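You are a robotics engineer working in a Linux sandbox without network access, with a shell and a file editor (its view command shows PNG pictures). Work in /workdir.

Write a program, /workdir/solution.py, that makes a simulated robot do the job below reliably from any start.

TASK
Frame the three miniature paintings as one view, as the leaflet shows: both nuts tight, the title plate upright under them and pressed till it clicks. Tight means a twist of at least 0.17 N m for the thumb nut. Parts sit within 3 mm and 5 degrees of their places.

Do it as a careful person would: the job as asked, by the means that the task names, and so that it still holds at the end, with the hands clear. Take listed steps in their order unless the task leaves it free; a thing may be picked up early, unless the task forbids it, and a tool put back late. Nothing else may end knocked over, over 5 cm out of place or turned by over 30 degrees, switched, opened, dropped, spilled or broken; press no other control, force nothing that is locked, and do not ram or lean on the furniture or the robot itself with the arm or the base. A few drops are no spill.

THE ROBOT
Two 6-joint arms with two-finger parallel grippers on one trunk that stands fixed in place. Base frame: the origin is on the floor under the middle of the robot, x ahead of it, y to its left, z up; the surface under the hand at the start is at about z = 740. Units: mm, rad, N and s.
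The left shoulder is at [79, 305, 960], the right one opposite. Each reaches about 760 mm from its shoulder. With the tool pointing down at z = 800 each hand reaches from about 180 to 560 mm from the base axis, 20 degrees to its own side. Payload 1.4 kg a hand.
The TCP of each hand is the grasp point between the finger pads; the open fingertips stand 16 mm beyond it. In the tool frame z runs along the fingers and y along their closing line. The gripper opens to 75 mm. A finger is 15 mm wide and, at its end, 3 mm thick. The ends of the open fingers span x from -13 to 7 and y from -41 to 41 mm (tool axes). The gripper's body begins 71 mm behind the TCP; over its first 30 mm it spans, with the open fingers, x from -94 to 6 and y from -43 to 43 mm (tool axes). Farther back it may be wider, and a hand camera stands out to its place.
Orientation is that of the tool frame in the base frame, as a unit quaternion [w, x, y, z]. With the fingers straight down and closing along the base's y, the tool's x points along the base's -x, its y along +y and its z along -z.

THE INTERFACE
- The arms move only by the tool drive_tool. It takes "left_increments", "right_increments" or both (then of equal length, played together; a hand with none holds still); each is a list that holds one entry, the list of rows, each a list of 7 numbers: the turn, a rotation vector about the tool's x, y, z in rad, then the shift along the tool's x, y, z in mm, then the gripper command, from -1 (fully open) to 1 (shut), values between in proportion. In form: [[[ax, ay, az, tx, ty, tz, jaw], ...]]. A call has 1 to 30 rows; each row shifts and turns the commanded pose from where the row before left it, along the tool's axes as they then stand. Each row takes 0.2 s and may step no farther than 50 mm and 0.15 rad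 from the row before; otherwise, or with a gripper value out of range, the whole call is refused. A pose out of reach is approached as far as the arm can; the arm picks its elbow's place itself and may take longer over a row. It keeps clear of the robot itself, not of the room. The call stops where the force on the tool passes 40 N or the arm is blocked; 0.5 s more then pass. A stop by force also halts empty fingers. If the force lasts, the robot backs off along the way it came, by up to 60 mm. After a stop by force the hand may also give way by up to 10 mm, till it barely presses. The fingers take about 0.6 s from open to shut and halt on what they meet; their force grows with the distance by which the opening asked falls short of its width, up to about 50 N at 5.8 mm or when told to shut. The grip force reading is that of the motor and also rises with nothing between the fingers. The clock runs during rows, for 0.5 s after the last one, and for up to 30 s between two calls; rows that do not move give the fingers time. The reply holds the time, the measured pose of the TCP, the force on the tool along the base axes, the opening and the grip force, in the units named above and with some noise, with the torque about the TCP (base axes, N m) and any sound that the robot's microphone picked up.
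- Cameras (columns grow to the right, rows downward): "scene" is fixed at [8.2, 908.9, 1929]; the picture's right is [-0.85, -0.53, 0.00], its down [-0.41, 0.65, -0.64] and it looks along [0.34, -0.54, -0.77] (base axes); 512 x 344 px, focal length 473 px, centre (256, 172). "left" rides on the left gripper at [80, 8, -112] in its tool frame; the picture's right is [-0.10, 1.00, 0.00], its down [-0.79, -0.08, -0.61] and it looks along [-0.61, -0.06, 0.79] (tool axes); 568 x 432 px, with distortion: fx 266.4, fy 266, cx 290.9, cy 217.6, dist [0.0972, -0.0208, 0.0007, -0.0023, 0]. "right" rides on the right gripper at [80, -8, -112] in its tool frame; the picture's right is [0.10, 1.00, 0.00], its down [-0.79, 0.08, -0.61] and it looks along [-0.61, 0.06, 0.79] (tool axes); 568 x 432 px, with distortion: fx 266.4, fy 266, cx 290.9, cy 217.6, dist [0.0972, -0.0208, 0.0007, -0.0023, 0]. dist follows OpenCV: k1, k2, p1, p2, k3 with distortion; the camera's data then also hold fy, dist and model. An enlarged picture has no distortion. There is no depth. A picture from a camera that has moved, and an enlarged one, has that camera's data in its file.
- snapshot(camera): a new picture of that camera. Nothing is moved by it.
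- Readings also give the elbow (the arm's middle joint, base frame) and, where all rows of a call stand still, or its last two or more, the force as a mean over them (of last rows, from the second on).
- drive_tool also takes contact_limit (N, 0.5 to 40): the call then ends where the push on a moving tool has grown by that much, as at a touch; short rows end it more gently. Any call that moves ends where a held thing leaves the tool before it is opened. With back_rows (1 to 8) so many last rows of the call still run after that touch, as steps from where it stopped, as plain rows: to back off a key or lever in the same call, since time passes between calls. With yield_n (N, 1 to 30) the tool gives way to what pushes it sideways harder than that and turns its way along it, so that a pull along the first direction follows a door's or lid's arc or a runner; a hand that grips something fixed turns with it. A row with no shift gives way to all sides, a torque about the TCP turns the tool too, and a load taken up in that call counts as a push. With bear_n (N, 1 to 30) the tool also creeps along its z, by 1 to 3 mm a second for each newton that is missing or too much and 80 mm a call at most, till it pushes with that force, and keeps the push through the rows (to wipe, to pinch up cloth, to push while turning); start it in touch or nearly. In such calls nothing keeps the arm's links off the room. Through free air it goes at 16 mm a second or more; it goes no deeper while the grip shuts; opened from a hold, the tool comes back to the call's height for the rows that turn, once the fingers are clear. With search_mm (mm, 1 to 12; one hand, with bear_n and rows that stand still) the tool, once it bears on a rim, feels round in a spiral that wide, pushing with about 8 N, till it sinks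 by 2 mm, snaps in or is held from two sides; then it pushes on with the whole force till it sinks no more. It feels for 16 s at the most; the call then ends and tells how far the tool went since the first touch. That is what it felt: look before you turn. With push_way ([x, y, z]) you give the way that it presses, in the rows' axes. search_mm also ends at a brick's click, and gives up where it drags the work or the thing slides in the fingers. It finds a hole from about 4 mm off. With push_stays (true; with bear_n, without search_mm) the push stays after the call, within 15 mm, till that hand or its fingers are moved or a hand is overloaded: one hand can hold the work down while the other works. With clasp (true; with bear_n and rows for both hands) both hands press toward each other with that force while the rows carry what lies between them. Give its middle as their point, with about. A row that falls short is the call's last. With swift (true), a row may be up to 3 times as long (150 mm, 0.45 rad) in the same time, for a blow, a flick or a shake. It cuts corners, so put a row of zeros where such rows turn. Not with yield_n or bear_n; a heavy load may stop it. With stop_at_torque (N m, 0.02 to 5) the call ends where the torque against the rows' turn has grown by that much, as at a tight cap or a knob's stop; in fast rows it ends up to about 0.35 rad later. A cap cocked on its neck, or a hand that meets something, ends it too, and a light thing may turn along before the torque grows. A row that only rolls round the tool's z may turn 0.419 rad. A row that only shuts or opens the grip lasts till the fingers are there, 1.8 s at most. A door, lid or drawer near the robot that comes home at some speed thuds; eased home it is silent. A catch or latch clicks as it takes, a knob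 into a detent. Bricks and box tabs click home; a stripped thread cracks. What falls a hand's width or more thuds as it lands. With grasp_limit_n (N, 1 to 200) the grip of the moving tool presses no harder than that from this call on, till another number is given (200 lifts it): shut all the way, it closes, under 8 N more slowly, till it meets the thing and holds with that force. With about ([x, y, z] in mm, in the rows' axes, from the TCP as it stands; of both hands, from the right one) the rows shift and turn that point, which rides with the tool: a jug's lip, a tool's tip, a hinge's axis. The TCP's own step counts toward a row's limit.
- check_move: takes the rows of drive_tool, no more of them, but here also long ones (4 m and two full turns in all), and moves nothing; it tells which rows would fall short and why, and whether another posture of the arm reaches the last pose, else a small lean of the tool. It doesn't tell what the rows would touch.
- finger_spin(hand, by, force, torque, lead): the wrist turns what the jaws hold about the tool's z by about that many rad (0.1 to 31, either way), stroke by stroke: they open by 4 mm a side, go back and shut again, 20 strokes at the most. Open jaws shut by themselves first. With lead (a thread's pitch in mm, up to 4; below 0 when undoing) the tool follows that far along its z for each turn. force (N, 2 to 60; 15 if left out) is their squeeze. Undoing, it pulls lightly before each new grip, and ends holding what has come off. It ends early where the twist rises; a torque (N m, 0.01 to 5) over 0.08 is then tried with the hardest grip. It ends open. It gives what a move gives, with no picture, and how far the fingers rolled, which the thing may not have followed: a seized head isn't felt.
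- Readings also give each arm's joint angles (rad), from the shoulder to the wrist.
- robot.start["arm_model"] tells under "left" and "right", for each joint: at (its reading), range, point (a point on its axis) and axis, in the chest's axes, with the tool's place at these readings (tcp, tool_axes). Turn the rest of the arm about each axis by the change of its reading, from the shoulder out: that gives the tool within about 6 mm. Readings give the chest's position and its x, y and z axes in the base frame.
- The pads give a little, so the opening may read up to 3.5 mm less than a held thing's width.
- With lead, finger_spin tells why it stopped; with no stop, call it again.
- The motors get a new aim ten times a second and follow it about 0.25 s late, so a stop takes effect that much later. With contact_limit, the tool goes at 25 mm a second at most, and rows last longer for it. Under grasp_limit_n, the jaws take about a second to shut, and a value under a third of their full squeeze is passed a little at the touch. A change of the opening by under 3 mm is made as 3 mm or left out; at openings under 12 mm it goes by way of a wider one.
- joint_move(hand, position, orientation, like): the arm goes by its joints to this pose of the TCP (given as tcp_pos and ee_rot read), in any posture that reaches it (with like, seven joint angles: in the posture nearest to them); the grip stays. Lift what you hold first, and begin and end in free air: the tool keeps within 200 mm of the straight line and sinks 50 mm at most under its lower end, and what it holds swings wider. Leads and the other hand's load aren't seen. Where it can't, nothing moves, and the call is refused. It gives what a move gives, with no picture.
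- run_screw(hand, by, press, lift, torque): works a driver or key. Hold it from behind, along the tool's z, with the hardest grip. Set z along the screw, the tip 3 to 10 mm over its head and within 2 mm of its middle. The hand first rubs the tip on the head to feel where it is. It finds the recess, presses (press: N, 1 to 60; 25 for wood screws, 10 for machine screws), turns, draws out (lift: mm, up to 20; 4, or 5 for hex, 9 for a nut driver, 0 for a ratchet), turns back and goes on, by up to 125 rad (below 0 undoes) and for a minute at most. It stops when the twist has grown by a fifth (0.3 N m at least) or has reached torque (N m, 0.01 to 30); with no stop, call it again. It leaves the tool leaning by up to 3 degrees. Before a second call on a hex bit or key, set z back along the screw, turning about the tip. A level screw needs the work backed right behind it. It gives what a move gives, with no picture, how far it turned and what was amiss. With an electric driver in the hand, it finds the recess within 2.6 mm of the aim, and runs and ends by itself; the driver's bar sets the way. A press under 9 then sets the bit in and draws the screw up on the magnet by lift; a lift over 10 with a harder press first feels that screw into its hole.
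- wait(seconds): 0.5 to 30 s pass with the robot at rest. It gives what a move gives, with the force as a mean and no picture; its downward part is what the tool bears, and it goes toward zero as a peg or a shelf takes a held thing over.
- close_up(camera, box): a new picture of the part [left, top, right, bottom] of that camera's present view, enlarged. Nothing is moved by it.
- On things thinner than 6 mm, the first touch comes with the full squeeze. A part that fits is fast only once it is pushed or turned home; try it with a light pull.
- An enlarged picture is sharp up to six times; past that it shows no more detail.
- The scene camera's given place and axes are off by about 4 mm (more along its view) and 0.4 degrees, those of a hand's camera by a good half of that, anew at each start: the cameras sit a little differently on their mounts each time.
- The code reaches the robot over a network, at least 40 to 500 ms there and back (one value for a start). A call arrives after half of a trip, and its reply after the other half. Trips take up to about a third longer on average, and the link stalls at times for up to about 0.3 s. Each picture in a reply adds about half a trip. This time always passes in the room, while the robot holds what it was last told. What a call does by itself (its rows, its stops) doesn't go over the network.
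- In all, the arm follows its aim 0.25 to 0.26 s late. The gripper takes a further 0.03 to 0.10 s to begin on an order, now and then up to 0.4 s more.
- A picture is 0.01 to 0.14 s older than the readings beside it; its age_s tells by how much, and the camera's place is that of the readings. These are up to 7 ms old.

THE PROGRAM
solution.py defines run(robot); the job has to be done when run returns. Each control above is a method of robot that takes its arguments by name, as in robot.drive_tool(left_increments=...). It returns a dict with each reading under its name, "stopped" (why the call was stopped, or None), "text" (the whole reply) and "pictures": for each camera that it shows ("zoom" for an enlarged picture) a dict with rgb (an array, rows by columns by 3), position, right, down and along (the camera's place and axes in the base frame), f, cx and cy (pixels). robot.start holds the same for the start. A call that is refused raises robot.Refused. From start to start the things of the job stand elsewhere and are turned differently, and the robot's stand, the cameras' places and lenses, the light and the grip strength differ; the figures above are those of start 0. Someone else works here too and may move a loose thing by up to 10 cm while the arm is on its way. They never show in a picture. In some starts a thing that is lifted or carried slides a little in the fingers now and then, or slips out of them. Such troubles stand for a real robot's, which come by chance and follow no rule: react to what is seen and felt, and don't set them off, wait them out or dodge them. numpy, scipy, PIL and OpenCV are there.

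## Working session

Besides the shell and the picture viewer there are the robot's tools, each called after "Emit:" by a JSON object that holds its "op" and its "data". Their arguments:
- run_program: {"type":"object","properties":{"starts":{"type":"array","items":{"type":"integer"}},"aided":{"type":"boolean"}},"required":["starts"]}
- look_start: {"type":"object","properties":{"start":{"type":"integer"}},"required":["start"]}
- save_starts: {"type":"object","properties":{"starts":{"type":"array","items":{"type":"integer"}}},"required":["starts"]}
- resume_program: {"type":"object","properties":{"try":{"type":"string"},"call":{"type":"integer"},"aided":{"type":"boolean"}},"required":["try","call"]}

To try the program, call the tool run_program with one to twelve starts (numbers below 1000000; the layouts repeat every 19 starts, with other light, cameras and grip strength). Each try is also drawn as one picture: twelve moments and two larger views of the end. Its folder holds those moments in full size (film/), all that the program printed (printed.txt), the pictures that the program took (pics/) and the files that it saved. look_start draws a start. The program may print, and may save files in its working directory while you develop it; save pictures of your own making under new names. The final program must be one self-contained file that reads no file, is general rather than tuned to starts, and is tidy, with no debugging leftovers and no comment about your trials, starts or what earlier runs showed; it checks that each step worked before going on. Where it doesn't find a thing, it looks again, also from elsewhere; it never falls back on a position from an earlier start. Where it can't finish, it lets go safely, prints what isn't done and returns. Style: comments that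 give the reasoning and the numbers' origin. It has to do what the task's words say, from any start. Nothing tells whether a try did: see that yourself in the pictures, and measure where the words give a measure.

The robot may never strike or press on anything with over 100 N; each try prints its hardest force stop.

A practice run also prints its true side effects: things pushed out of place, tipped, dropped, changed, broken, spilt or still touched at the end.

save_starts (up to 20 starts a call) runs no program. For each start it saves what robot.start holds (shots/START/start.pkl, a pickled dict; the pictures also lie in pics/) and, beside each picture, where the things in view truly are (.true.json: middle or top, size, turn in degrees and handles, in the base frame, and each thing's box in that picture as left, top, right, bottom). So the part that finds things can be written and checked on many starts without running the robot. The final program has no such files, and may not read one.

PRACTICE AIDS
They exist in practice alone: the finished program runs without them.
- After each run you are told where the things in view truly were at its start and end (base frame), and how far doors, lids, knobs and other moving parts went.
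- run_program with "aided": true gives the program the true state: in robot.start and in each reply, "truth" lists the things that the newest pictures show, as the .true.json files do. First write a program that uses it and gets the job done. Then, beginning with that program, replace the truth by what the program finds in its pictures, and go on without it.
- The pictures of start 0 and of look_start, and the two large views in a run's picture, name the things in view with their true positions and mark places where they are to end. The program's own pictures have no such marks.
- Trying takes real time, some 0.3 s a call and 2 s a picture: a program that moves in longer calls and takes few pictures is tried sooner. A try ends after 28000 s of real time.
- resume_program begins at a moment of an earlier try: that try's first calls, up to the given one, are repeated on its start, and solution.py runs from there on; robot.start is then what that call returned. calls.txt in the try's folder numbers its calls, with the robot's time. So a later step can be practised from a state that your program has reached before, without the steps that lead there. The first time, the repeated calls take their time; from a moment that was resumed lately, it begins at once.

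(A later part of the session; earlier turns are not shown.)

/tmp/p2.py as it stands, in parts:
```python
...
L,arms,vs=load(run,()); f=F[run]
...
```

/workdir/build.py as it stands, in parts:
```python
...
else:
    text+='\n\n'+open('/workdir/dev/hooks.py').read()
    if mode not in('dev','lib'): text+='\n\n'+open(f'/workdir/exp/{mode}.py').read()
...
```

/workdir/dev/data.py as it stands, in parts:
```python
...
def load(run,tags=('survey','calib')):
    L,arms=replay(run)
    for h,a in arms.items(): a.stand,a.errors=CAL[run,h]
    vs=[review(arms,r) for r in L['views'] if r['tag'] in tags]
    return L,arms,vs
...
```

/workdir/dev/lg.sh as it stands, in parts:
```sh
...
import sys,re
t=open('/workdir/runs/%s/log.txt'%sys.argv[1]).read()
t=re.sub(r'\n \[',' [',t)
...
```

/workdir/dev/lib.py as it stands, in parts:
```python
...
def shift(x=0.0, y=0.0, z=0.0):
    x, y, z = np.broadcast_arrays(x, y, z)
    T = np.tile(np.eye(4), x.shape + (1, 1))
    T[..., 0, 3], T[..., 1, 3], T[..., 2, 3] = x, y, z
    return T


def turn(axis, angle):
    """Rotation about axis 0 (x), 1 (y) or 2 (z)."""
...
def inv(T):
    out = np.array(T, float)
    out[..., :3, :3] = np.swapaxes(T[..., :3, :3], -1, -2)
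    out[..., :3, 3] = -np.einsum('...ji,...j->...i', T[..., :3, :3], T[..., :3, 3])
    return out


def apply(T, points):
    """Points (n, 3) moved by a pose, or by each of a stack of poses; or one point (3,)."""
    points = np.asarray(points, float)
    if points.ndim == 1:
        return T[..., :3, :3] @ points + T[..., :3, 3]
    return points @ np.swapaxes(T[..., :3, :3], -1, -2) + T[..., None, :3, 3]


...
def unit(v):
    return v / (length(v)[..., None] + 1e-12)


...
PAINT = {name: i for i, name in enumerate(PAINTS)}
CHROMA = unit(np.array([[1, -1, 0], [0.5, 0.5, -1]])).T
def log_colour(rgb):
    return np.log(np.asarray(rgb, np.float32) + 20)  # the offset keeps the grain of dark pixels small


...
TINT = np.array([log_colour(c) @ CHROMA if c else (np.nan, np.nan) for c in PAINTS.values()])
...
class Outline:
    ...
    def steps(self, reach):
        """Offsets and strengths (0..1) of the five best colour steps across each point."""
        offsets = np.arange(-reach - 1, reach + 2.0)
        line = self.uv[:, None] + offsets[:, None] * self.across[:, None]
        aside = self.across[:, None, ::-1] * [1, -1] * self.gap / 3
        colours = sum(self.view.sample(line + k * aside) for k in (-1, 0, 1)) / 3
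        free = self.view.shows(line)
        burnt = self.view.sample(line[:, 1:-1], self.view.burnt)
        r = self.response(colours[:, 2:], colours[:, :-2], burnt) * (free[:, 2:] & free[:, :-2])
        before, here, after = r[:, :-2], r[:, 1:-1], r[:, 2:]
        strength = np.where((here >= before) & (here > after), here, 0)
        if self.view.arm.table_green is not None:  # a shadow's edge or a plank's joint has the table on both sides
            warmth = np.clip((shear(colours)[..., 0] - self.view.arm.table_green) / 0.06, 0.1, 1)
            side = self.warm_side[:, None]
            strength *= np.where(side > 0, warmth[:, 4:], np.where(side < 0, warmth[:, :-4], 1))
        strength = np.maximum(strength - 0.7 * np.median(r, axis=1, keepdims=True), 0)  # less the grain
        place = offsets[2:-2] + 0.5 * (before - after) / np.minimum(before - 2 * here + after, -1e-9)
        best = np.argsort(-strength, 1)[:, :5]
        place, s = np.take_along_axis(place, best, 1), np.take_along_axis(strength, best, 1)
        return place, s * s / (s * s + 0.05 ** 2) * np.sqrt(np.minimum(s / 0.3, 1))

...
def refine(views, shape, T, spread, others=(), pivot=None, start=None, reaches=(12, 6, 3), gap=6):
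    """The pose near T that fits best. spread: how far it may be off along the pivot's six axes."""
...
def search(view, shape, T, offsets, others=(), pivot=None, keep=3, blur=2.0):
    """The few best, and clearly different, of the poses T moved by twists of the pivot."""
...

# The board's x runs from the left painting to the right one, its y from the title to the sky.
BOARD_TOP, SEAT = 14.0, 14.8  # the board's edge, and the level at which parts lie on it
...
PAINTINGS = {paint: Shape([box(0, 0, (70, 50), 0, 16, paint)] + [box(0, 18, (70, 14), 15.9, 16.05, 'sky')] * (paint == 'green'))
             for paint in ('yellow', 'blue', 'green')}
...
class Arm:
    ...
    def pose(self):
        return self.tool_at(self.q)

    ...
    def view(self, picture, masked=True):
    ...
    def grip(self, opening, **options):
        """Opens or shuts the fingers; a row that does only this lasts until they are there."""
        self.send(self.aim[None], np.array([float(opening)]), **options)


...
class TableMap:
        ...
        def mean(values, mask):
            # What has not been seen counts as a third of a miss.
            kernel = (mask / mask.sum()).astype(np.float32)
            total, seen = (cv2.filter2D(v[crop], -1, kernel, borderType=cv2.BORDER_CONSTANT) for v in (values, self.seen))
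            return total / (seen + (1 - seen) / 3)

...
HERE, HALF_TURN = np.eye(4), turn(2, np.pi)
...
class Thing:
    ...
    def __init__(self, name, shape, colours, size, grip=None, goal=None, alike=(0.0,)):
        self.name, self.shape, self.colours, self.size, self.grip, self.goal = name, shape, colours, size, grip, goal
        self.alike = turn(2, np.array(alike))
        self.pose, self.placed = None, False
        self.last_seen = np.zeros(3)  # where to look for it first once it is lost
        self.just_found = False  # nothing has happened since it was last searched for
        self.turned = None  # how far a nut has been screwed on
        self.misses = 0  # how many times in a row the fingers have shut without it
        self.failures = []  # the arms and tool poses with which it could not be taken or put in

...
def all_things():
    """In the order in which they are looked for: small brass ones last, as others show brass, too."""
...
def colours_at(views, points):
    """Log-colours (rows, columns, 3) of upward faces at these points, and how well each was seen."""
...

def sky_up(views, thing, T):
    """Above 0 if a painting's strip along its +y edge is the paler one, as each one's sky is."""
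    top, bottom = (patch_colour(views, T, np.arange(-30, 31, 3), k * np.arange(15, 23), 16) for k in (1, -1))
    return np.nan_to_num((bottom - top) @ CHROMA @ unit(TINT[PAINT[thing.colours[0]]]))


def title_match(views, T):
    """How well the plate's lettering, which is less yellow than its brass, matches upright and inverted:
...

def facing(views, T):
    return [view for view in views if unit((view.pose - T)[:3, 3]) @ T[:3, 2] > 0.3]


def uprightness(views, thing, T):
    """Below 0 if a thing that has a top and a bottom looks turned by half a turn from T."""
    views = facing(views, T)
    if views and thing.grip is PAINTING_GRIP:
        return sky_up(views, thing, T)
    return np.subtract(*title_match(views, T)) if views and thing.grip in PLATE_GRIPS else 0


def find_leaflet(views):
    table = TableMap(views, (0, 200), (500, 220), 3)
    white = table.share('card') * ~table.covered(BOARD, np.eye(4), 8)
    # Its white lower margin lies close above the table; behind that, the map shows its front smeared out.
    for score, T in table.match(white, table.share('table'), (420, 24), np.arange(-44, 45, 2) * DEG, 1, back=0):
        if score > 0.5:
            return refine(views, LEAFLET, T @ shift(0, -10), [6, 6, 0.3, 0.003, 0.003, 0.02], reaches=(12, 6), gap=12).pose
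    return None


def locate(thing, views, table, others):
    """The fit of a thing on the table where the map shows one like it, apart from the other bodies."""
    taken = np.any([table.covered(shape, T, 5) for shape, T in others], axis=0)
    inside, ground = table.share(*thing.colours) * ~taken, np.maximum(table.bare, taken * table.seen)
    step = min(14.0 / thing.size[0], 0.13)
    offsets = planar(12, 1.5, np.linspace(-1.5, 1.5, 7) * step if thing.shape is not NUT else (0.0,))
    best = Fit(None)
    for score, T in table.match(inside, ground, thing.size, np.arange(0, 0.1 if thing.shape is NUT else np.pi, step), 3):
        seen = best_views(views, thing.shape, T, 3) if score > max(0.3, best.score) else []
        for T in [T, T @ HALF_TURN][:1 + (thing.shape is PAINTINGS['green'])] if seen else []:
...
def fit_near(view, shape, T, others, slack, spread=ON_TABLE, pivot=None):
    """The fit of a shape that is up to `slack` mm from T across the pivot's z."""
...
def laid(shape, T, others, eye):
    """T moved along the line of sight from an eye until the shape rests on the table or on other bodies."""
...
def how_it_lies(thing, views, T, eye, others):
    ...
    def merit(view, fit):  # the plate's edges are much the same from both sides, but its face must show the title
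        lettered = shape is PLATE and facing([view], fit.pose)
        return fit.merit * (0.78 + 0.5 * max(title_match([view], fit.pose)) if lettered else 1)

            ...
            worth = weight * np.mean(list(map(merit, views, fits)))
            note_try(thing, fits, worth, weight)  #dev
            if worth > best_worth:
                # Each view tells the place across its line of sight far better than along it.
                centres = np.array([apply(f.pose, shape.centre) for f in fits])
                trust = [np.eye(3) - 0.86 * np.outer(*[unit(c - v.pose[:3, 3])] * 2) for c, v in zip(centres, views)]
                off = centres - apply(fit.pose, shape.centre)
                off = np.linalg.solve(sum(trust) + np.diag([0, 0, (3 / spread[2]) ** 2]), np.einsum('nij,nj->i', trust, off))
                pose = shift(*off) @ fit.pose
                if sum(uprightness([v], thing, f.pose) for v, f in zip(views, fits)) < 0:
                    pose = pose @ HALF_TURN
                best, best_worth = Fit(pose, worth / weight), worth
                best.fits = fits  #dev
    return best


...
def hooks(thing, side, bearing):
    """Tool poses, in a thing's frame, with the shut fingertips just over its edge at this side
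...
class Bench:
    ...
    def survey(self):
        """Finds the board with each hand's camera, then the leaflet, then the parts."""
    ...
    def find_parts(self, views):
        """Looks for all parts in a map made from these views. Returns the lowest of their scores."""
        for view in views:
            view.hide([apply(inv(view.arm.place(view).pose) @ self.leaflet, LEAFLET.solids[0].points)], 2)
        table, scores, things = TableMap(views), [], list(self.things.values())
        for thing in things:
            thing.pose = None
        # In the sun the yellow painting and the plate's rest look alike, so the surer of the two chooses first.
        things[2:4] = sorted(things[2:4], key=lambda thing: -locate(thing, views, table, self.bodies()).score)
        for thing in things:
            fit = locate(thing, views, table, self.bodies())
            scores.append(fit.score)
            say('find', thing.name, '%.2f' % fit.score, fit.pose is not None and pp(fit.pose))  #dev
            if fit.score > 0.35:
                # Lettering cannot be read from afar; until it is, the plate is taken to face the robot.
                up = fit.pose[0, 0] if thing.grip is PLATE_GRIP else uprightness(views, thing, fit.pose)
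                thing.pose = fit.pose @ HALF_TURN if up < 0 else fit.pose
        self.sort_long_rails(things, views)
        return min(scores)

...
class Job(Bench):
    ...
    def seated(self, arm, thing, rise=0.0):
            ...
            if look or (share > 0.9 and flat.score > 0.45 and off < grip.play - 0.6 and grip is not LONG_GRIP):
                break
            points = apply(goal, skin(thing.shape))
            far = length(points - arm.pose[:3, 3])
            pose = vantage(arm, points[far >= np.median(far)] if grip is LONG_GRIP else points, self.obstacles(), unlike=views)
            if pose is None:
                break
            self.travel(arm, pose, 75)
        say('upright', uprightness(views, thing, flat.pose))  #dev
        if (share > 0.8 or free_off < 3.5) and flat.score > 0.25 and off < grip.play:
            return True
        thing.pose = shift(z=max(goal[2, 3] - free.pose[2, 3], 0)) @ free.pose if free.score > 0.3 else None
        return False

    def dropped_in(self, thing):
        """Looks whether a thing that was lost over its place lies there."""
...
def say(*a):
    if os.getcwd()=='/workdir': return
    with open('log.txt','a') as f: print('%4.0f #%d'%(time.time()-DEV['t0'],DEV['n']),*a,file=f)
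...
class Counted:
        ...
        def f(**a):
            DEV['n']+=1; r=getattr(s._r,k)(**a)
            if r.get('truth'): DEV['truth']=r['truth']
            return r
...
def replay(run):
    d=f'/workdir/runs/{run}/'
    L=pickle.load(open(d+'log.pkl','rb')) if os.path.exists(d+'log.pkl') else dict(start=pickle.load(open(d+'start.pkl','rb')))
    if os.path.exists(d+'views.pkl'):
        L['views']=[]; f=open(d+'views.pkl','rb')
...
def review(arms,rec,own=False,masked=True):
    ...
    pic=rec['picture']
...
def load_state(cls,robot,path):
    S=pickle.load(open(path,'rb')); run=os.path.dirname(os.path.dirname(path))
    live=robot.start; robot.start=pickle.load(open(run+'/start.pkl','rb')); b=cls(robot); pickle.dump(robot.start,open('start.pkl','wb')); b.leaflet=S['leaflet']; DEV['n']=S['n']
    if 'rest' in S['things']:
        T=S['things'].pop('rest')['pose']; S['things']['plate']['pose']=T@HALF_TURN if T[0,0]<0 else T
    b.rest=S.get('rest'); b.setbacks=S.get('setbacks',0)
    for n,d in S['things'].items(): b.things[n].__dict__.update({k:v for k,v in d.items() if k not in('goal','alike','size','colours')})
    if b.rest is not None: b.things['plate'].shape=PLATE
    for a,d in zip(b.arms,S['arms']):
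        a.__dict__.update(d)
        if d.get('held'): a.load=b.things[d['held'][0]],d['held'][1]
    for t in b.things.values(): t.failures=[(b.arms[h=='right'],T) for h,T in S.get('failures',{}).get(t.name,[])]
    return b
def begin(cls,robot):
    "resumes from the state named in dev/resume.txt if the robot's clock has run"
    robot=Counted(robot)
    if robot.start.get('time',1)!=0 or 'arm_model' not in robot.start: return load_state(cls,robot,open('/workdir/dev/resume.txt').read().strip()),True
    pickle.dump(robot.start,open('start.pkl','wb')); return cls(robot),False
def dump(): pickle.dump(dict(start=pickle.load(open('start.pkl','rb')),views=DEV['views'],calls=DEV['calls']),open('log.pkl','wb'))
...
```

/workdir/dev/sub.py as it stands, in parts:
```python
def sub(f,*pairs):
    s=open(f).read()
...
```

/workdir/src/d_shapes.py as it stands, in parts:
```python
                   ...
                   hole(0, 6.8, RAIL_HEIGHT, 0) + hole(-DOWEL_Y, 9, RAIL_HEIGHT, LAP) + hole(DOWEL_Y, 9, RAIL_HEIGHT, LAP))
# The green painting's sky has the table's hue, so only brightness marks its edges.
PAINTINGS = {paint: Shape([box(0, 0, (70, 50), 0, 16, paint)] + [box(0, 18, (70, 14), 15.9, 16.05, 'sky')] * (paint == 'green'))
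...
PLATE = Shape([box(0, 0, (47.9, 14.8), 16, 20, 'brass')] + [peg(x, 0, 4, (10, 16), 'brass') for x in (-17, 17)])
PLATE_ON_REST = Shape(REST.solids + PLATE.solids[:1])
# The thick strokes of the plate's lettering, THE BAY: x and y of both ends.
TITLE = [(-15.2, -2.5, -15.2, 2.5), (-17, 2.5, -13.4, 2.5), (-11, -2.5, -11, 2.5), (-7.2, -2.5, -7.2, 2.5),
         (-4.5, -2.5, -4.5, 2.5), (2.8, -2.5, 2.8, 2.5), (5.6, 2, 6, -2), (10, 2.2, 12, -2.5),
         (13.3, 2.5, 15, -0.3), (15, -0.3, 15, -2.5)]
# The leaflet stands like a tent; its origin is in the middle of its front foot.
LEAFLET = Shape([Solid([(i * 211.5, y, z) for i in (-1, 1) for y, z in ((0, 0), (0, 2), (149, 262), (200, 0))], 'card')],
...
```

View /tmp/m.png

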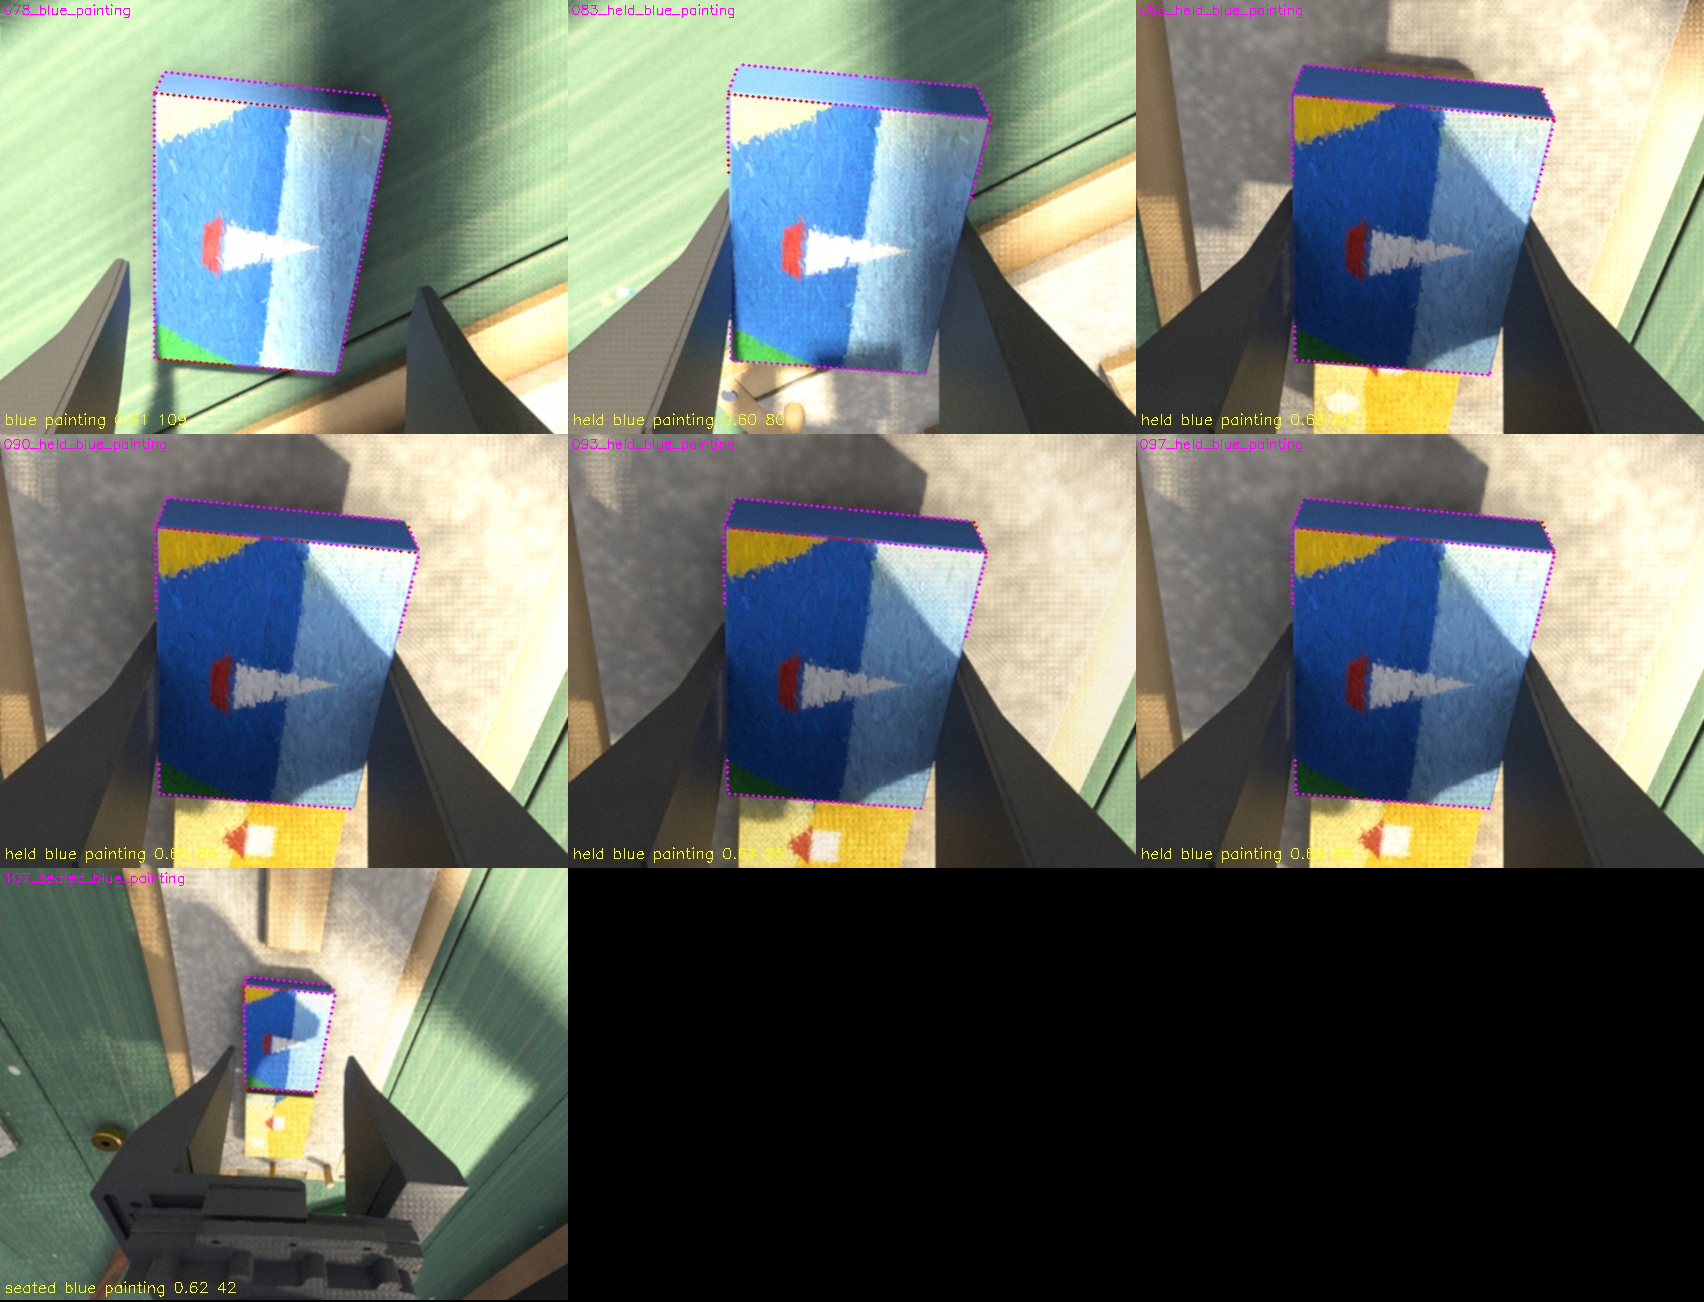

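```bash
cd /workdir; export OMP_NUM_THREADS=1 OPENBLAS_NUM_THREADS=1; cat > /tmp/t4.py <<'E'
import sys,glob,re; sys.path.insert(0,'/workdir/dev')
from lib import *
import lib,os
X,Y=np.meshgrid(np.arange(-34.5,35),np.arange(24.5,-25,-1)); P=np.stack([X,Y,0*X+16],-1)
out=[]
for d in sorted(glob.glob('/workdir/runs/03[15]_*')):
    run=os.path.basename(d)
    st=glob.glob(d+'/state/*survey.pkl')
    if not st: continue
    S=pickle.load(open(st[0],'rb')); L,arms=replay(run); V={v['n']:v for v in L['views']}; log=open(d+'/log.txt').read()
    for a,s in zip(arms.values(),S['arms']): a.errors,a.stand,a.table_green=s['errors'],s['stand'],s['table_green']
    sv=[review(arms,V[n]) for n in V if n<=S['n']]
    for c in 'yellow','blue','green':
        name=c+' painting'; T=S['things'][name]['pose']; shape=PAINTINGS[c]
        if T is None: continue
        flip=HALF_TURN if (run,c)==('035_start45','blue') else HERE
        out.append((run,c,'survey',colours_at(facing(sv,T),apply(T@flip,P))))
        m=re.search(r'#(\d+) look %s ([\d.]+)'%name,log)
        if m and float(m[2])>.35:
            v=review(arms,V[int(m[1])],True); f=fit_near(v,shape,T,[],9,[8,8,3,.01,.01,.15]); out.append((run,c,'look',colours_at([v],apply(f.pose@flip,P))))
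        for m in list(re.finditer(r'#(\d+) held',log)):
            r=V.get(int(m[1]))
            if r and r['load'] and r['load'][0]==name and sum(o[:3]==(run,c,'held') for o in out)<2:
                v=review(arms,r,True); T2=v.arm.pose@inv(r['load'][1]); f=fit_near(v,shape,T2,[],5,[8,8,3,.01,.01,.15]); out.append((run,c,'held',colours_at([v],apply(f.pose@flip,P))))
    print(run,len(out),flush=True)
pickle.dump(out,open('/tmp/paint.pkl','wb'))
ims=[]
for c in 'yellow','blue','green':
    A=np.array([np.where(o[3][1][...,None]>1e-6,o[3][0],np.nan) for o in out if o[1]==c and o[2]=='held']); ims.append(cv2.resize((np.exp(np.nanmedian(A,0))-20).clip(0,255).astype(np.uint8)[...,::-1],None,fx=8,fy=8,interpolation=cv2.INTER_NEAREST))
cv2.imwrite('/tmp/m.png',np.hstack(ims))
E
./py /tmp/t4.py 2>&1 | tail -3
```

```text
  A=np.array([np.where(o[3][1][...,None]>1e-6,o[3][0],np.nan) for o in out if o[1]==c and o[2]=='held']); ims.append(cv2.resize((np.exp(np.nanmedian(A,0))-20).clip(0,255).astype(np.uint8)[...,::-1],None,fx=8,fy=8,interpolation=cv2.INTER_NEAREST))
/tmp/t4.py:29: RuntimeWarning: invalid value encountered in cast
  A=np.array([np.where(o[3][1][...,None]>1e-6,o[3][0],np.nan) for o in out if o[1]==c and o[2]=='held']); ims.append(cv2.resize((np.exp(np.nanmedian(A,0))-20).clip(0,255).astype(np.uint8)[...,::-1],None,fx=8,fy=8,interpolation=cv2.INTER_NEAREST))
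```

View /tmp/m.png

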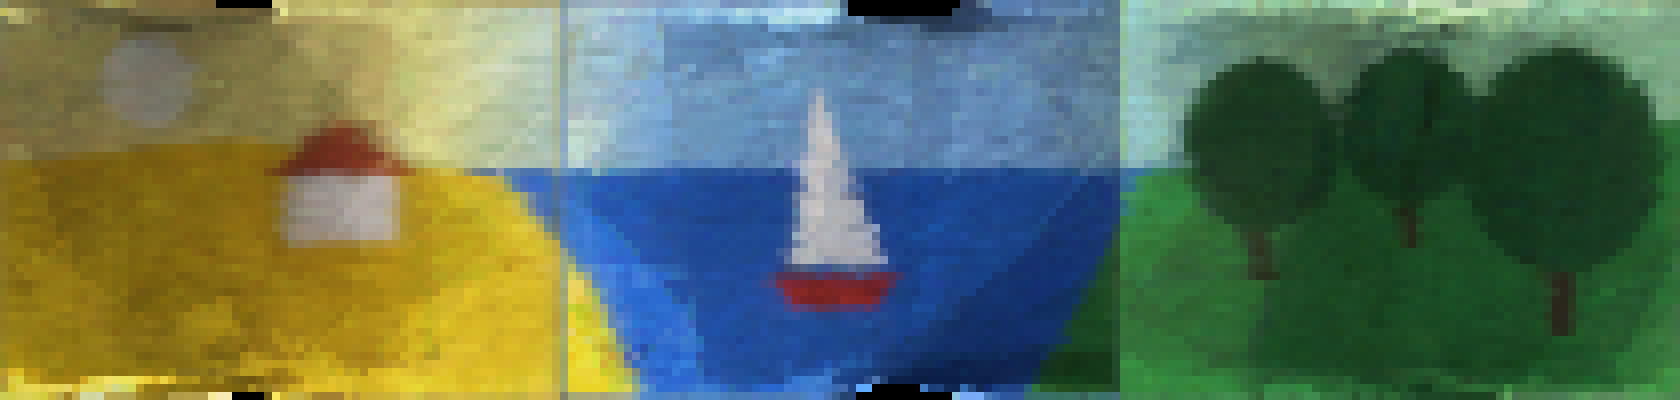

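```bash
cd /workdir; export OMP_NUM_THREADS=1 OPENBLAS_NUM_THREADS=1; cat > /tmp/t5.py <<'E'
import sys,glob,re; sys.path.insert(0,'/workdir/dev')
from lib import *
out=pickle.load(open('/tmp/paint.pkl','rb'))
WHITE,RED=(175,170,170),(140,45,35)
M=dict(yellow=[((165,130,20),50,-35,0,35,0),((155,150,85),30,-35,20.5,35,19),(WHITE,11,-16.5,14.5,-16.5,14.5),(WHITE,9,4,-1,11,-1),(RED,4,3,5,13,5),(RED,5,8,6.5,8,6.5),((40,90,180),5,32,2,35,-2)],
 blue=[((30,70,150),50,-35,0,35,0),((100,140,185),30,-45,19,45,19),(WHITE,4,-4,-6,-2.5,9),(WHITE,5,3,-6,-1.5,4),(RED,4,-5,-11,5,-11),((165,150,30),8,-37,-9,-29,-25),((30,100,40),8,38,-6,27,-25)],
 green=[((35,110,45),50,-35,0,35,0),((115,160,125),30,-45,19,45,19),((25,65,35),20,-17.5,7,-17.5,7),((25,65,35),18,1.5,9,1.5,9),((25,65,35),26,20,5,20,5),((65,50,30),3,-17.5,-4,-17.5,-9),((65,50,30),2,1.5,-1,1.5,-5),((65,50,30),3,20.5,-9,20.5,-16)])
def tmpl(c):
    im=np.zeros((50,70,3),np.float32)
    for rgb,w,*p in M[c]:
        a,b=((np.reshape(p,(2,2))*[1,-1]+[34.5,24.5])*4).round().astype(int).tolist(); cv2.line(im,a,b,rgb,w,shift=2)
    return im
cv2.imwrite('/tmp/m.png',cv2.resize(np.hstack([tmpl(c) for c in M])[...,::-1],None,fx=8,fy=8,interpolation=0))
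def score(c,col,w,lum,s1,s2,clip):
    B=np.c_[CHROMA,np.ones(3)/3*lum].astype(np.float32); seen=(w>1e-6).astype(np.float32)[...,None]; seen[:2]=seen[-2:]=0; seen[:,:2]=seen[:,-2:]=0
    def band(v):
        f=lambda s: cv2.GaussianBlur(v*seen,(0,0),s)/(cv2.GaussianBlur(seen,(0,0),s)[...,None]+1e-6)
        r=(f(s1)-f(s2))*seen
        return np.tanh(r/clip) if clip else r
    a=band(col.astype(np.float32)@B); t=log_colour(tmpl(c))@B
    r=[]
    for tt in t,t[::-1,::-1]:
        b=band(tt); r.append((a*b).sum()/np.sqrt((a*a).sum()*(b*b).sum()+1e-9))
    return r[0]-r[1]
def old(c,col,w):
    def pc(rows): W=w[rows,4:66:3]; return (col[rows,4:66:3]*W[...,None]).sum((0,1))/W.sum()
    return (pc(slice(40,48))-pc(slice(2,10)))@CHROMA@unit(TINT[PAINT[c]])
def rep(name,f):
    s=name
    for c in M:
        for k in 'survey','look','held':
            v=np.array([f(c,*o[3]) for o in out if o[1]==c and o[2]==k]); s+=' | %s%s %.2f %.2f'%(c[0],k[0],v.min(),np.median(v))
    print(s)
rep('old'.ljust(22),old)
for lum in 0,.3,1:
  for s2 in 4,10,30:
    for clip in 0,.15: rep(str((lum,s2,clip)).ljust(22),lambda c,col,w:score(c,col,w,lum,1,s2,clip))
print(len(out))
E
./py /tmp/t5.py
```

```text
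old                    | ys 0.11 0.81 | yl -0.02 0.74 | yh 0.27 0.65 | bs -0.06 0.29 | bl 0.03 0.29 | bh 0.12 0.29 | gs 0.01 0.30 | gl 0.22 0.29 | gh -0.09 0.24
(0, 4, 0)              | ys 0.10 0.93 | yl 0.50 1.02 | yh 0.16 0.96 | bs -0.57 0.70 | bl 0.66 0.83 | bh 0.57 0.82 | gs 0.03 0.73 | gl 0.49 0.83 | gh 0.03 0.81
(0, 4, 0.15)           | ys 0.18 0.93 | yl 0.55 0.97 | yh 0.20 0.89 | bs -0.58 0.66 | bl 0.64 0.75 | bh 0.53 0.74 | gs -0.01 0.76 | gl 0.44 0.80 | gh 0.02 0.77
(0, 10, 0)             | ys 0.21 1.18 | yl 0.58 1.26 | yh 0.19 1.17 | bs -0.61 0.72 | bl 0.64 0.81 | bh 0.59 0.79 | gs 0.07 0.86 | gl 0.44 0.94 | gh 0.21 0.89
(0, 10, 0.15)          | ys 0.40 1.27 | yl 0.61 1.30 | yh 0.29 1.14 | bs -0.66 0.78 | bl 0.70 0.85 | bh 0.66 0.85 | gs 0.01 0.97 | gl 0.36 0.96 | gh 0.25 0.91
(0, 30, 0)             | ys 0.60 1.64 | yl 0.73 1.63 | yh 0.56 1.47 | bs -0.60 0.77 | bl 0.65 0.84 | bh 0.64 0.81 | gs 0.08 1.28 | gl 0.66 1.33 | gh 0.10 1.18
(0, 30, 0.15)          | ys 0.50 1.65 | yl 0.44 1.68 | yh 0.32 1.52 | bs -0.66 1.04 | bl 0.83 1.09 | bh 0.81 1.06 | gs -0.01 1.43 | gl 0.44 1.43 | gh 0.18 1.27
(0.3, 4, 0)            | ys 0.09 0.93 | yl 0.49 1.01 | yh 0.15 0.93 | bs -0.56 0.70 | bl 0.66 0.83 | bh 0.53 0.80 | gs 0.01 0.72 | gl 0.45 0.82 | gh 0.07 0.75
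(0.3, 4, 0.15)         | ys 0.16 0.93 | yl 0.52 0.95 | yh 0.19 0.85 | bs -0.57 0.65 | bl 0.63 0.74 | bh 0.49 0.72 | gs -0.02 0.75 | gl 0.42 0.80 | gh 0.08 0.76
(0.3, 10, 0)           | ys 0.21 1.17 | yl 0.56 1.24 | yh 0.18 1.11 | bs -0.61 0.72 | bl 0.63 0.81 | bh 0.56 0.78 | gs 0.04 0.82 | gl 0.42 0.88 | gh 0.21 0.76
(0.3, 10, 0.15)        | ys 0.38 1.24 | yl 0.58 1.25 | yh 0.26 1.00 | bs -0.65 0.78 | bl 0.69 0.85 | bh 0.60 0.84 | gs -0.02 0.90 | gl 0.37 0.91 | gh 0.25 0.76
(0.3, 30, 0)           | ys 0.60 1.63 | yl 0.70 1.62 | yh 0.48 1.37 | bs -0.58 0.80 | bl 0.63 0.86 | bh 0.61 0.82 | gs 0.07 1.11 | gl 0.60 1.18 | gh 0.12 0.93
(0.3, 30, 0.15)        | ys 0.55 1.63 | yl 0.37 1.65 | yh 0.20 1.32 | bs -0.60 1.08 | bl 0.72 1.15 | bh 0.63 1.09 | gs -0.01 1.20 | gl 0.45 1.23 | gh 0.21 0.95
(1, 4, 0)              | ys 0.06 0.93 | yl 0.43 0.96 | yh 0.14 0.78 | bs -0.53 0.65 | bl 0.58 0.77 | bh 0.39 0.72 | gs -0.04 0.76 | gl 0.38 0.82 | gh 0.16 0.72
(1, 4, 0.15)           | ys 0.09 0.91 | yl 0.46 0.93 | yh 0.17 0.80 | bs -0.55 0.61 | bl 0.55 0.69 | bh 0.39 0.66 | gs -0.06 0.77 | gl 0.48 0.80 | gh 0.18 0.73
(1, 10, 0)             | ys 0.22 1.10 | yl 0.46 1.15 | yh 0.14 0.87 | bs -0.59 0.70 | bl 0.54 0.79 | bh 0.42 0.71 | gs -0.06 0.81 | gl 0.37 0.85 | gh 0.20 0.68
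(1, 10, 0.15)          | ys 0.37 1.18 | yl 0.49 1.18 | yh 0.18 0.90 | bs -0.66 0.83 | bl 0.59 0.91 | bh 0.54 0.87 | gs -0.10 0.81 | gl 0.46 0.85 | gh 0.27 0.71
(1, 30, 0)             | ys 0.54 1.58 | yl 0.53 1.54 | yh 0.26 1.02 | bs -0.45 0.99 | bl 0.38 1.03 | bh 0.23 0.95 | gs 0.04 0.83 | gl 0.34 0.90 | gh 0.13 0.64
(1, 30, 0.15)          | ys 0.30 1.60 | yl 0.14 1.62 | yh -0.01 1.16 | bs -0.48 1.24 | bl 0.35 1.30 | bh 0.34 1.19 | gs -0.05 0.94 | gl 0.42 0.97 | gh 0.24 0.71
251[ WARN:0@0.204] global loadsave.cpp:1063 imwrite_ Unsupported depth image for selected encoder is fallbacked to CV_8U.
```

```bash
cd /workdir; export OMP_NUM_THREADS=1 OPENBLAS_NUM_THREADS=1; cat > /tmp/e.py <<'E'
import sys,re; sys.path.insert(0,'/workdir/dev')
from sub import sub
sub('/workdir/src/d_shapes.py',
("""# The thick strokes of the plate's lettering, THE BAY: x and y of both ends.
TITLE = [(-15.2, -2.5, -15.2, 2.5), (-17, 2.5, -13.4, 2.5), (-11, -2.5, -11, 2.5), (-7.2, -2.5, -7.2, 2.5),
         (-4.5, -2.5, -4.5, 2.5), (2.8, -2.5, 2.8, 2.5), (5.6, 2, 6, -2), (10, 2.2, 12, -2.5),
         (13.3, 2.5, 15, -0.3), (15, -0.3, 15, -2.5)]
""","""
# What the faces show, as on the leaflet, in a few brush strokes: colour, width, x and y of both ends.
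# Each comes with half the size of the face's plain middle, and with its ground colour.
WHITE, RED, LEAVES, BARK, INK = (175, 170, 170), (140, 45, 35), (25, 65, 35), (65, 50, 30), (70, 65, 55)
MOTIFS = dict(
    # A pale sky, the sun, a house, its roof, a corner of the sea.
    yellow=((33, 23), (165, 130, 20), [((155, 150, 85), 30, -35, 20.5, 35, 19), (WHITE, 11, -16.5, 14.5, -16.5, 14.5),
                                       (WHITE, 9, 4, -1, 11, -1), (RED, 4, 3, 5, 13, 5), (RED, 5, 8, 6.5, 8, 6.5),
                                       ((40, 90, 180), 5, 32, 2, 35, -2)]),
    # The sky, a boat's sails and hull, the two shores.
    blue=((33, 23), (30, 70, 150), [((100, 140, 185), 30, -45, 19, 45, 19), (WHITE, 4, -4, -6, -2.5, 9),
                                    (WHITE, 5, 3, -6, -1.5, 4), (RED, 4, -5, -11, 5, -11),
                                    ((165, 150, 30), 8, -37, -9, -29, -25), ((30, 100, 40), 8, 38, -6, 27, -25)]),
    # The sky and three trees.
    green=((33, 23), (35, 110, 45), [((115, 160, 125), 30, -45, 19, 45, 19), (LEAVES, 20, -17.5, 7, -17.5, 7),
                                     (LEAVES, 18, 1.5, 9, 1.5, 9), (LEAVES, 26, 20, 5, 20, 5), (BARK, 3, -17.5, -4, -17.5, -9),
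                                     (BARK, 2, 1.5, -1, 1.5, -5), (BARK, 3, 20.5, -9, 20.5, -16)]),
    # The thick strokes of THE BAY.
    plate=((20, 5), (160, 130, 35), [(INK, 1, *ends) for ends in (
        (-15.2, -2.5, -15.2, 2.5), (-17, 2.5, -13.4, 2.5), (-11, -2.5, -11, 2.5), (-7.2, -2.5, -7.2, 2.5), (-4.5, -2.5, -4.5, 2.5),
        (2.8, -2.5, 2.8, 2.5), (5.6, 2, 6, -2), (10, 2.2, 12, -2.5), (13.3, 2.5, 15, -0.3), (15, -0.3, 15, -2.5))]))

"""))
s=open('/workdir/src/g_things.py').read()
a,b=s.index('def sky_up'),s.index('def find_leaflet')
s=s[:a]+'''def facing(views, T):
    return [view for view in views if unit((view.pose - T)[:3, 3]) @ T[:3, 2] > 0.3]


def motif_match(views, thing, T):
    """How well a thing's face matches its motif, upright and inverted: 0.7 where that is plain to see, 0.25 by chance.
    Only small-scale differences in chroma count, since half a face may lie in the sun."""
    half, ground, strokes = thing.motif
    cell = half[0] / 100
    x, y = np.meshgrid(*(np.arange(-h, h + cell / 2, cell) for h in half))
    colours, weight = colours_at(views, apply(T, np.stack([x, y, 0 * x + thing.shape.high[2]], -1)))
    drawn = np.full(colours.shape, ground, np.float32)
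    for rgb, width, *ends in strokes:
        cv2.line(drawn, *((np.reshape(ends, (2, 2)) + half) / cell).round().astype(int).tolist(), rgb, round(width / cell))

    def detail(values, seen):
        fine, coarse = (cv2.GaussianBlur(values @ CHROMA * seen[..., None], (0, 0), blur) /
                        (cv2.GaussianBlur(seen, (0, 0), blur)[..., None] + 1e-6) for blur in (1.5, 15))
        return ((fine - coarse) * seen[..., None]).astype(np.float32)

    face, motif = detail(colours, 1.0 * (weight > 1e-6)), detail(log_colour(drawn), np.ones(x.shape))[5:-5, 5:-5]
    return [cv2.matchTemplate(v, motif, cv2.TM_CCOEFF_NORMED).max() for v in (face, face[::-1, ::-1])]


def uprightness(views, thing, T):
    """Below 0 if a thing that has a top and a bottom looks turned by half a turn from T."""
    views = facing(views, T)
    return np.subtract(*motif_match(views, thing, T)) if views and thing.motif else 0


'''+s[b:]
open('/workdir/src/g_things.py','w').write(s)
sub('/workdir/src/g_things.py',
("max(title_match([view], fit.pose))","max(motif_match([view], thing, fit.pose))"),
("""        self.alike = turn(2, np.array(alike))
""","""        self.alike, self.motif = turn(2, np.array(alike)), MOTIFS.get(name.split()[0])
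"""),
("""                pose = shift(*off) @ fit.pose
""","""                pose = shift(*off) @ fit.pose
                resting = laid(shape, pose, others, np.mean([v.pose[:3, 3] for v in views], axis=0))
                if apply(resting, shape.points)[:, 2].min() < 1:  # what nothing else holds up is on the table
                    pose = resting
"""))
sub('/workdir/src/j_job.py',
("""        say('upright', uprightness(views, thing, flat.pose))  #dev
        if (share > 0.8 or free_off < 3.5) and flat.score > 0.25 and off < grip.play:
            return True
""","""        say('upright', uprightness(views, thing, flat.pose))  #dev
        if uprightness(views, thing, flat.pose) < -0.25:
            thing.pose = None
            return False
        if (share > 0.8 or free_off < 3.5) and flat.score > 0.25 and off < grip.play:
            return True
"""))
sub('/workdir/dev/hooks.py',("if k not in('goal','alike','size','colours')","if k not in('goal','alike','size','colours','motif')"))
E
./py /tmp/e.py && ./build.py lib; cat > /tmp/t4.py <<'E'
import sys,glob,re; sys.path.insert(0,'/workdir/dev')
from lib import *
import lib,os
out={}; TH=all_things()
for d in sorted(glob.glob('/workdir/runs/03[15]_*')):
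    run=os.path.basename(d)
    st=glob.glob(d+'/state/*survey.pkl')
    if not st: continue
    S=pickle.load(open(st[0],'rb')); L,arms=replay(run); V={v['n']:v for v in L['views']}; log=open(d+'/log.txt').read()
    for a,s in zip(arms.values(),S['arms']): a.errors,a.stand,a.table_green=s['errors'],s['stand'],s['table_green']
    sv=[review(arms,V[n]) for n in V if n<=S['n']]
    for name in 'yellow painting','blue painting','green painting','plate':
        T=S['things'][name]['pose']; t=TH[name]; shape=t.shape
        if T is None: continue
        flip=HALF_TURN if (run,name)==('035_start45','blue painting') else HERE
        def add(k,views,T): out.setdefault((name,k),[]).append((*motif_match(facing(views,T),t,T@flip),run))
        add('survey',sv,T)
        m=re.search(r'#(\d+) look %s ([\d.]+)'%name,log)
        if m and float(m[2])>.35:
            v=review(arms,V[int(m[1])],True); f=fit_near(v,shape,T,[],9,[8,8,3,.01,.01,.15]); add('look',[v],f.pose)
        m=re.search(r'#(\d+) SEATED %s ([\d.]+)'%name,log)
        if m and float(m[2])>.25:
            v=review(arms,V[int(m[1])],True); f=refine([v],PLATE if name=='plate' else shape,t.goal,[3,3,.5,.003,.003,.03],reaches=(8,5,3)); add('seated',[v],f.pose)
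for k,v in out.items():
    a=np.array([x[:2] for x in v]); dd=a[:,0]-a[:,1]; print(k,len(v),'up %.2f..%.2f'%(a[:,0].min(),np.median(a[:,0])),'inv %.2f..%.2f'%(np.median(a[:,1]),a[:,1].max()),np.sort(dd)[:5],v[dd.argmin()][2])
E
./py /tmp/t4.py; cat dev/p2.py
```

```text
('yellow painting', 'survey') 23 up 0.02..0.73 inv -0.13..0.03 [0.03 0.25 0.52 0.6  0.62] 035_start38
('blue painting', 'survey') 23 up 0.18..0.77 inv 0.13..0.69 [-0.51  0.39  0.49  0.49  0.51] 031_start45
('yellow painting', 'look') 20 up 0.41..0.80 inv -0.10..-0.01 [0.48 0.55 0.59 0.74 0.74] 035_start59
('yellow painting', 'seated') 22 up 0.51..0.74 inv -0.11..0.00 [0.6  0.63 0.65 0.69 0.73] 035_start74
('blue painting', 'look') 20 up 0.79..0.90 inv 0.10..0.14 [0.65 0.69 0.73 0.74 0.75] 035_start45
('blue painting', 'seated') 19 up 0.69..0.85 inv 0.11..0.13 [0.58 0.68 0.7  0.71 0.71] 035_start38
('green painting', 'survey') 23 up 0.14..0.67 inv -0.02..0.15 [-0.01  0.35  0.54  0.55  0.57] 035_start38
('green painting', 'look') 20 up 0.42..0.81 inv 0.00..0.03 [0.45 0.68 0.69 0.73 0.74] 035_start38
('green painting', 'seated') 19 up 0.59..0.72 inv -0.03..-0.00 [0.6  0.64 0.68 0.68 0.68] 035_start48
('plate', 'survey') 23 up -0.02..0.17 inv 0.18..0.36 [-0.06 -0.06 -0.04 -0.03 -0.01] 035_start38
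('plate', 'look') 17 up 0.67..0.84 inv 0.42..0.53 [0.28 0.31 0.32 0.32 0.35] 031_start47
('plate', 'seated') 16 up 0.35..0.47 inv 0.36..0.48 [-0.02 -0.    0.03  0.05  0.06] 035_start70
from data import *
ORDER=['yellow painting','blue painting','green painting','plain rail','marked rail','left rail','right rail','left nut','right nut','plate']
def gs(m,x):
    R=m.grasp@PAD; can=np.arctan(R[2,1]/R[1,1])/DEG*(x.grip.cant>0); le=np.arctan2(-R[2,0],-R[2,2])/DEG
    held=squared(x,m.grasp)
    return '%s%.1f(x%.0f l%.0f%s%s)'%(m.arm.name[0],m.cost,R[0,3],-le,' c%.0f'%can if abs(can)>1 else '',' ROLL%.0f/%.0f'%(tilt(m.to)/DEG,m.arm.room(m.to@held)) if tilt(m.to)>.01 else '')
def setup(s):
    start=pickle.load(open(f'/workdir/shots/{s}/start.pkl','rb')); arms=[Arm(FakeRobot(start),h) for h in('left','right')]
    W=turn(2,np.pi/2)@shift(-BP[s][0][0],-BP[s][0][1],-740)
    for a in arms: a.stand=W@a.foot
    T=truth('start%d'%s); th=all_things(); g=lambda n:[p for k,p in T if k==n]
    P=g('miniature painting')
    for n,p in zip(ORDER[:3],P+[shift(-300,-150)]): th[n].pose=p
    th['plain rail'].pose=g('long frame rail')[0]; th['marked rail'].pose=g('marked long frame rail')[0]
    for k,n in(('rail','short frame rail'),('nut','thumb nut')):
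        v=sorted(g(n)+[shift(-250,-250)]*(len(g(n))<2),key=lambda p:p[0,3]); th['left '+k].pose,th['right '+k].pose=v
    th['plate'].pose=g('title plate')[0]
    a=arms[0]; return arms,th,[(BOARD,np.eye(4)),(LEAFLET,shift(0,205)),(SHELF,a.base@inv(a.foot))]
if __name__=='__main__':
  for s in map(int,sys.argv[1:] or range(19)):
    arms,th,fixed=setup(s); out=[]; t=time.time()
    for n in ORDER:
        x=th[n]; B=fixed+[(o.shape,o.pose) for o in th.values() if o is not x]; q=n[0]+n.split()[-1][0]+':'
        for i in range(4):
            m=plan(arms,x,B)
            d=plan_drag(arms,x,B) if m.taking>3.5 else Move()
            if m.arm is None and d.arm is None: q+='NONE'; break
            if d.cost<m.taking:
                m=d
                q+='DRAG(%.1f %.0fmm)>'%(m.cost,length((m.to-x.pose)[:3,3])); x.pose=m.to; continue
            q+=gs(m,x); x.pose=m.to
            if m.final: break
            q+='>'
        x.pose=x.goal; out+=[q]
    print(s,' '.join(out),'%.0fs'%(time.time()-t),flush=True)
```

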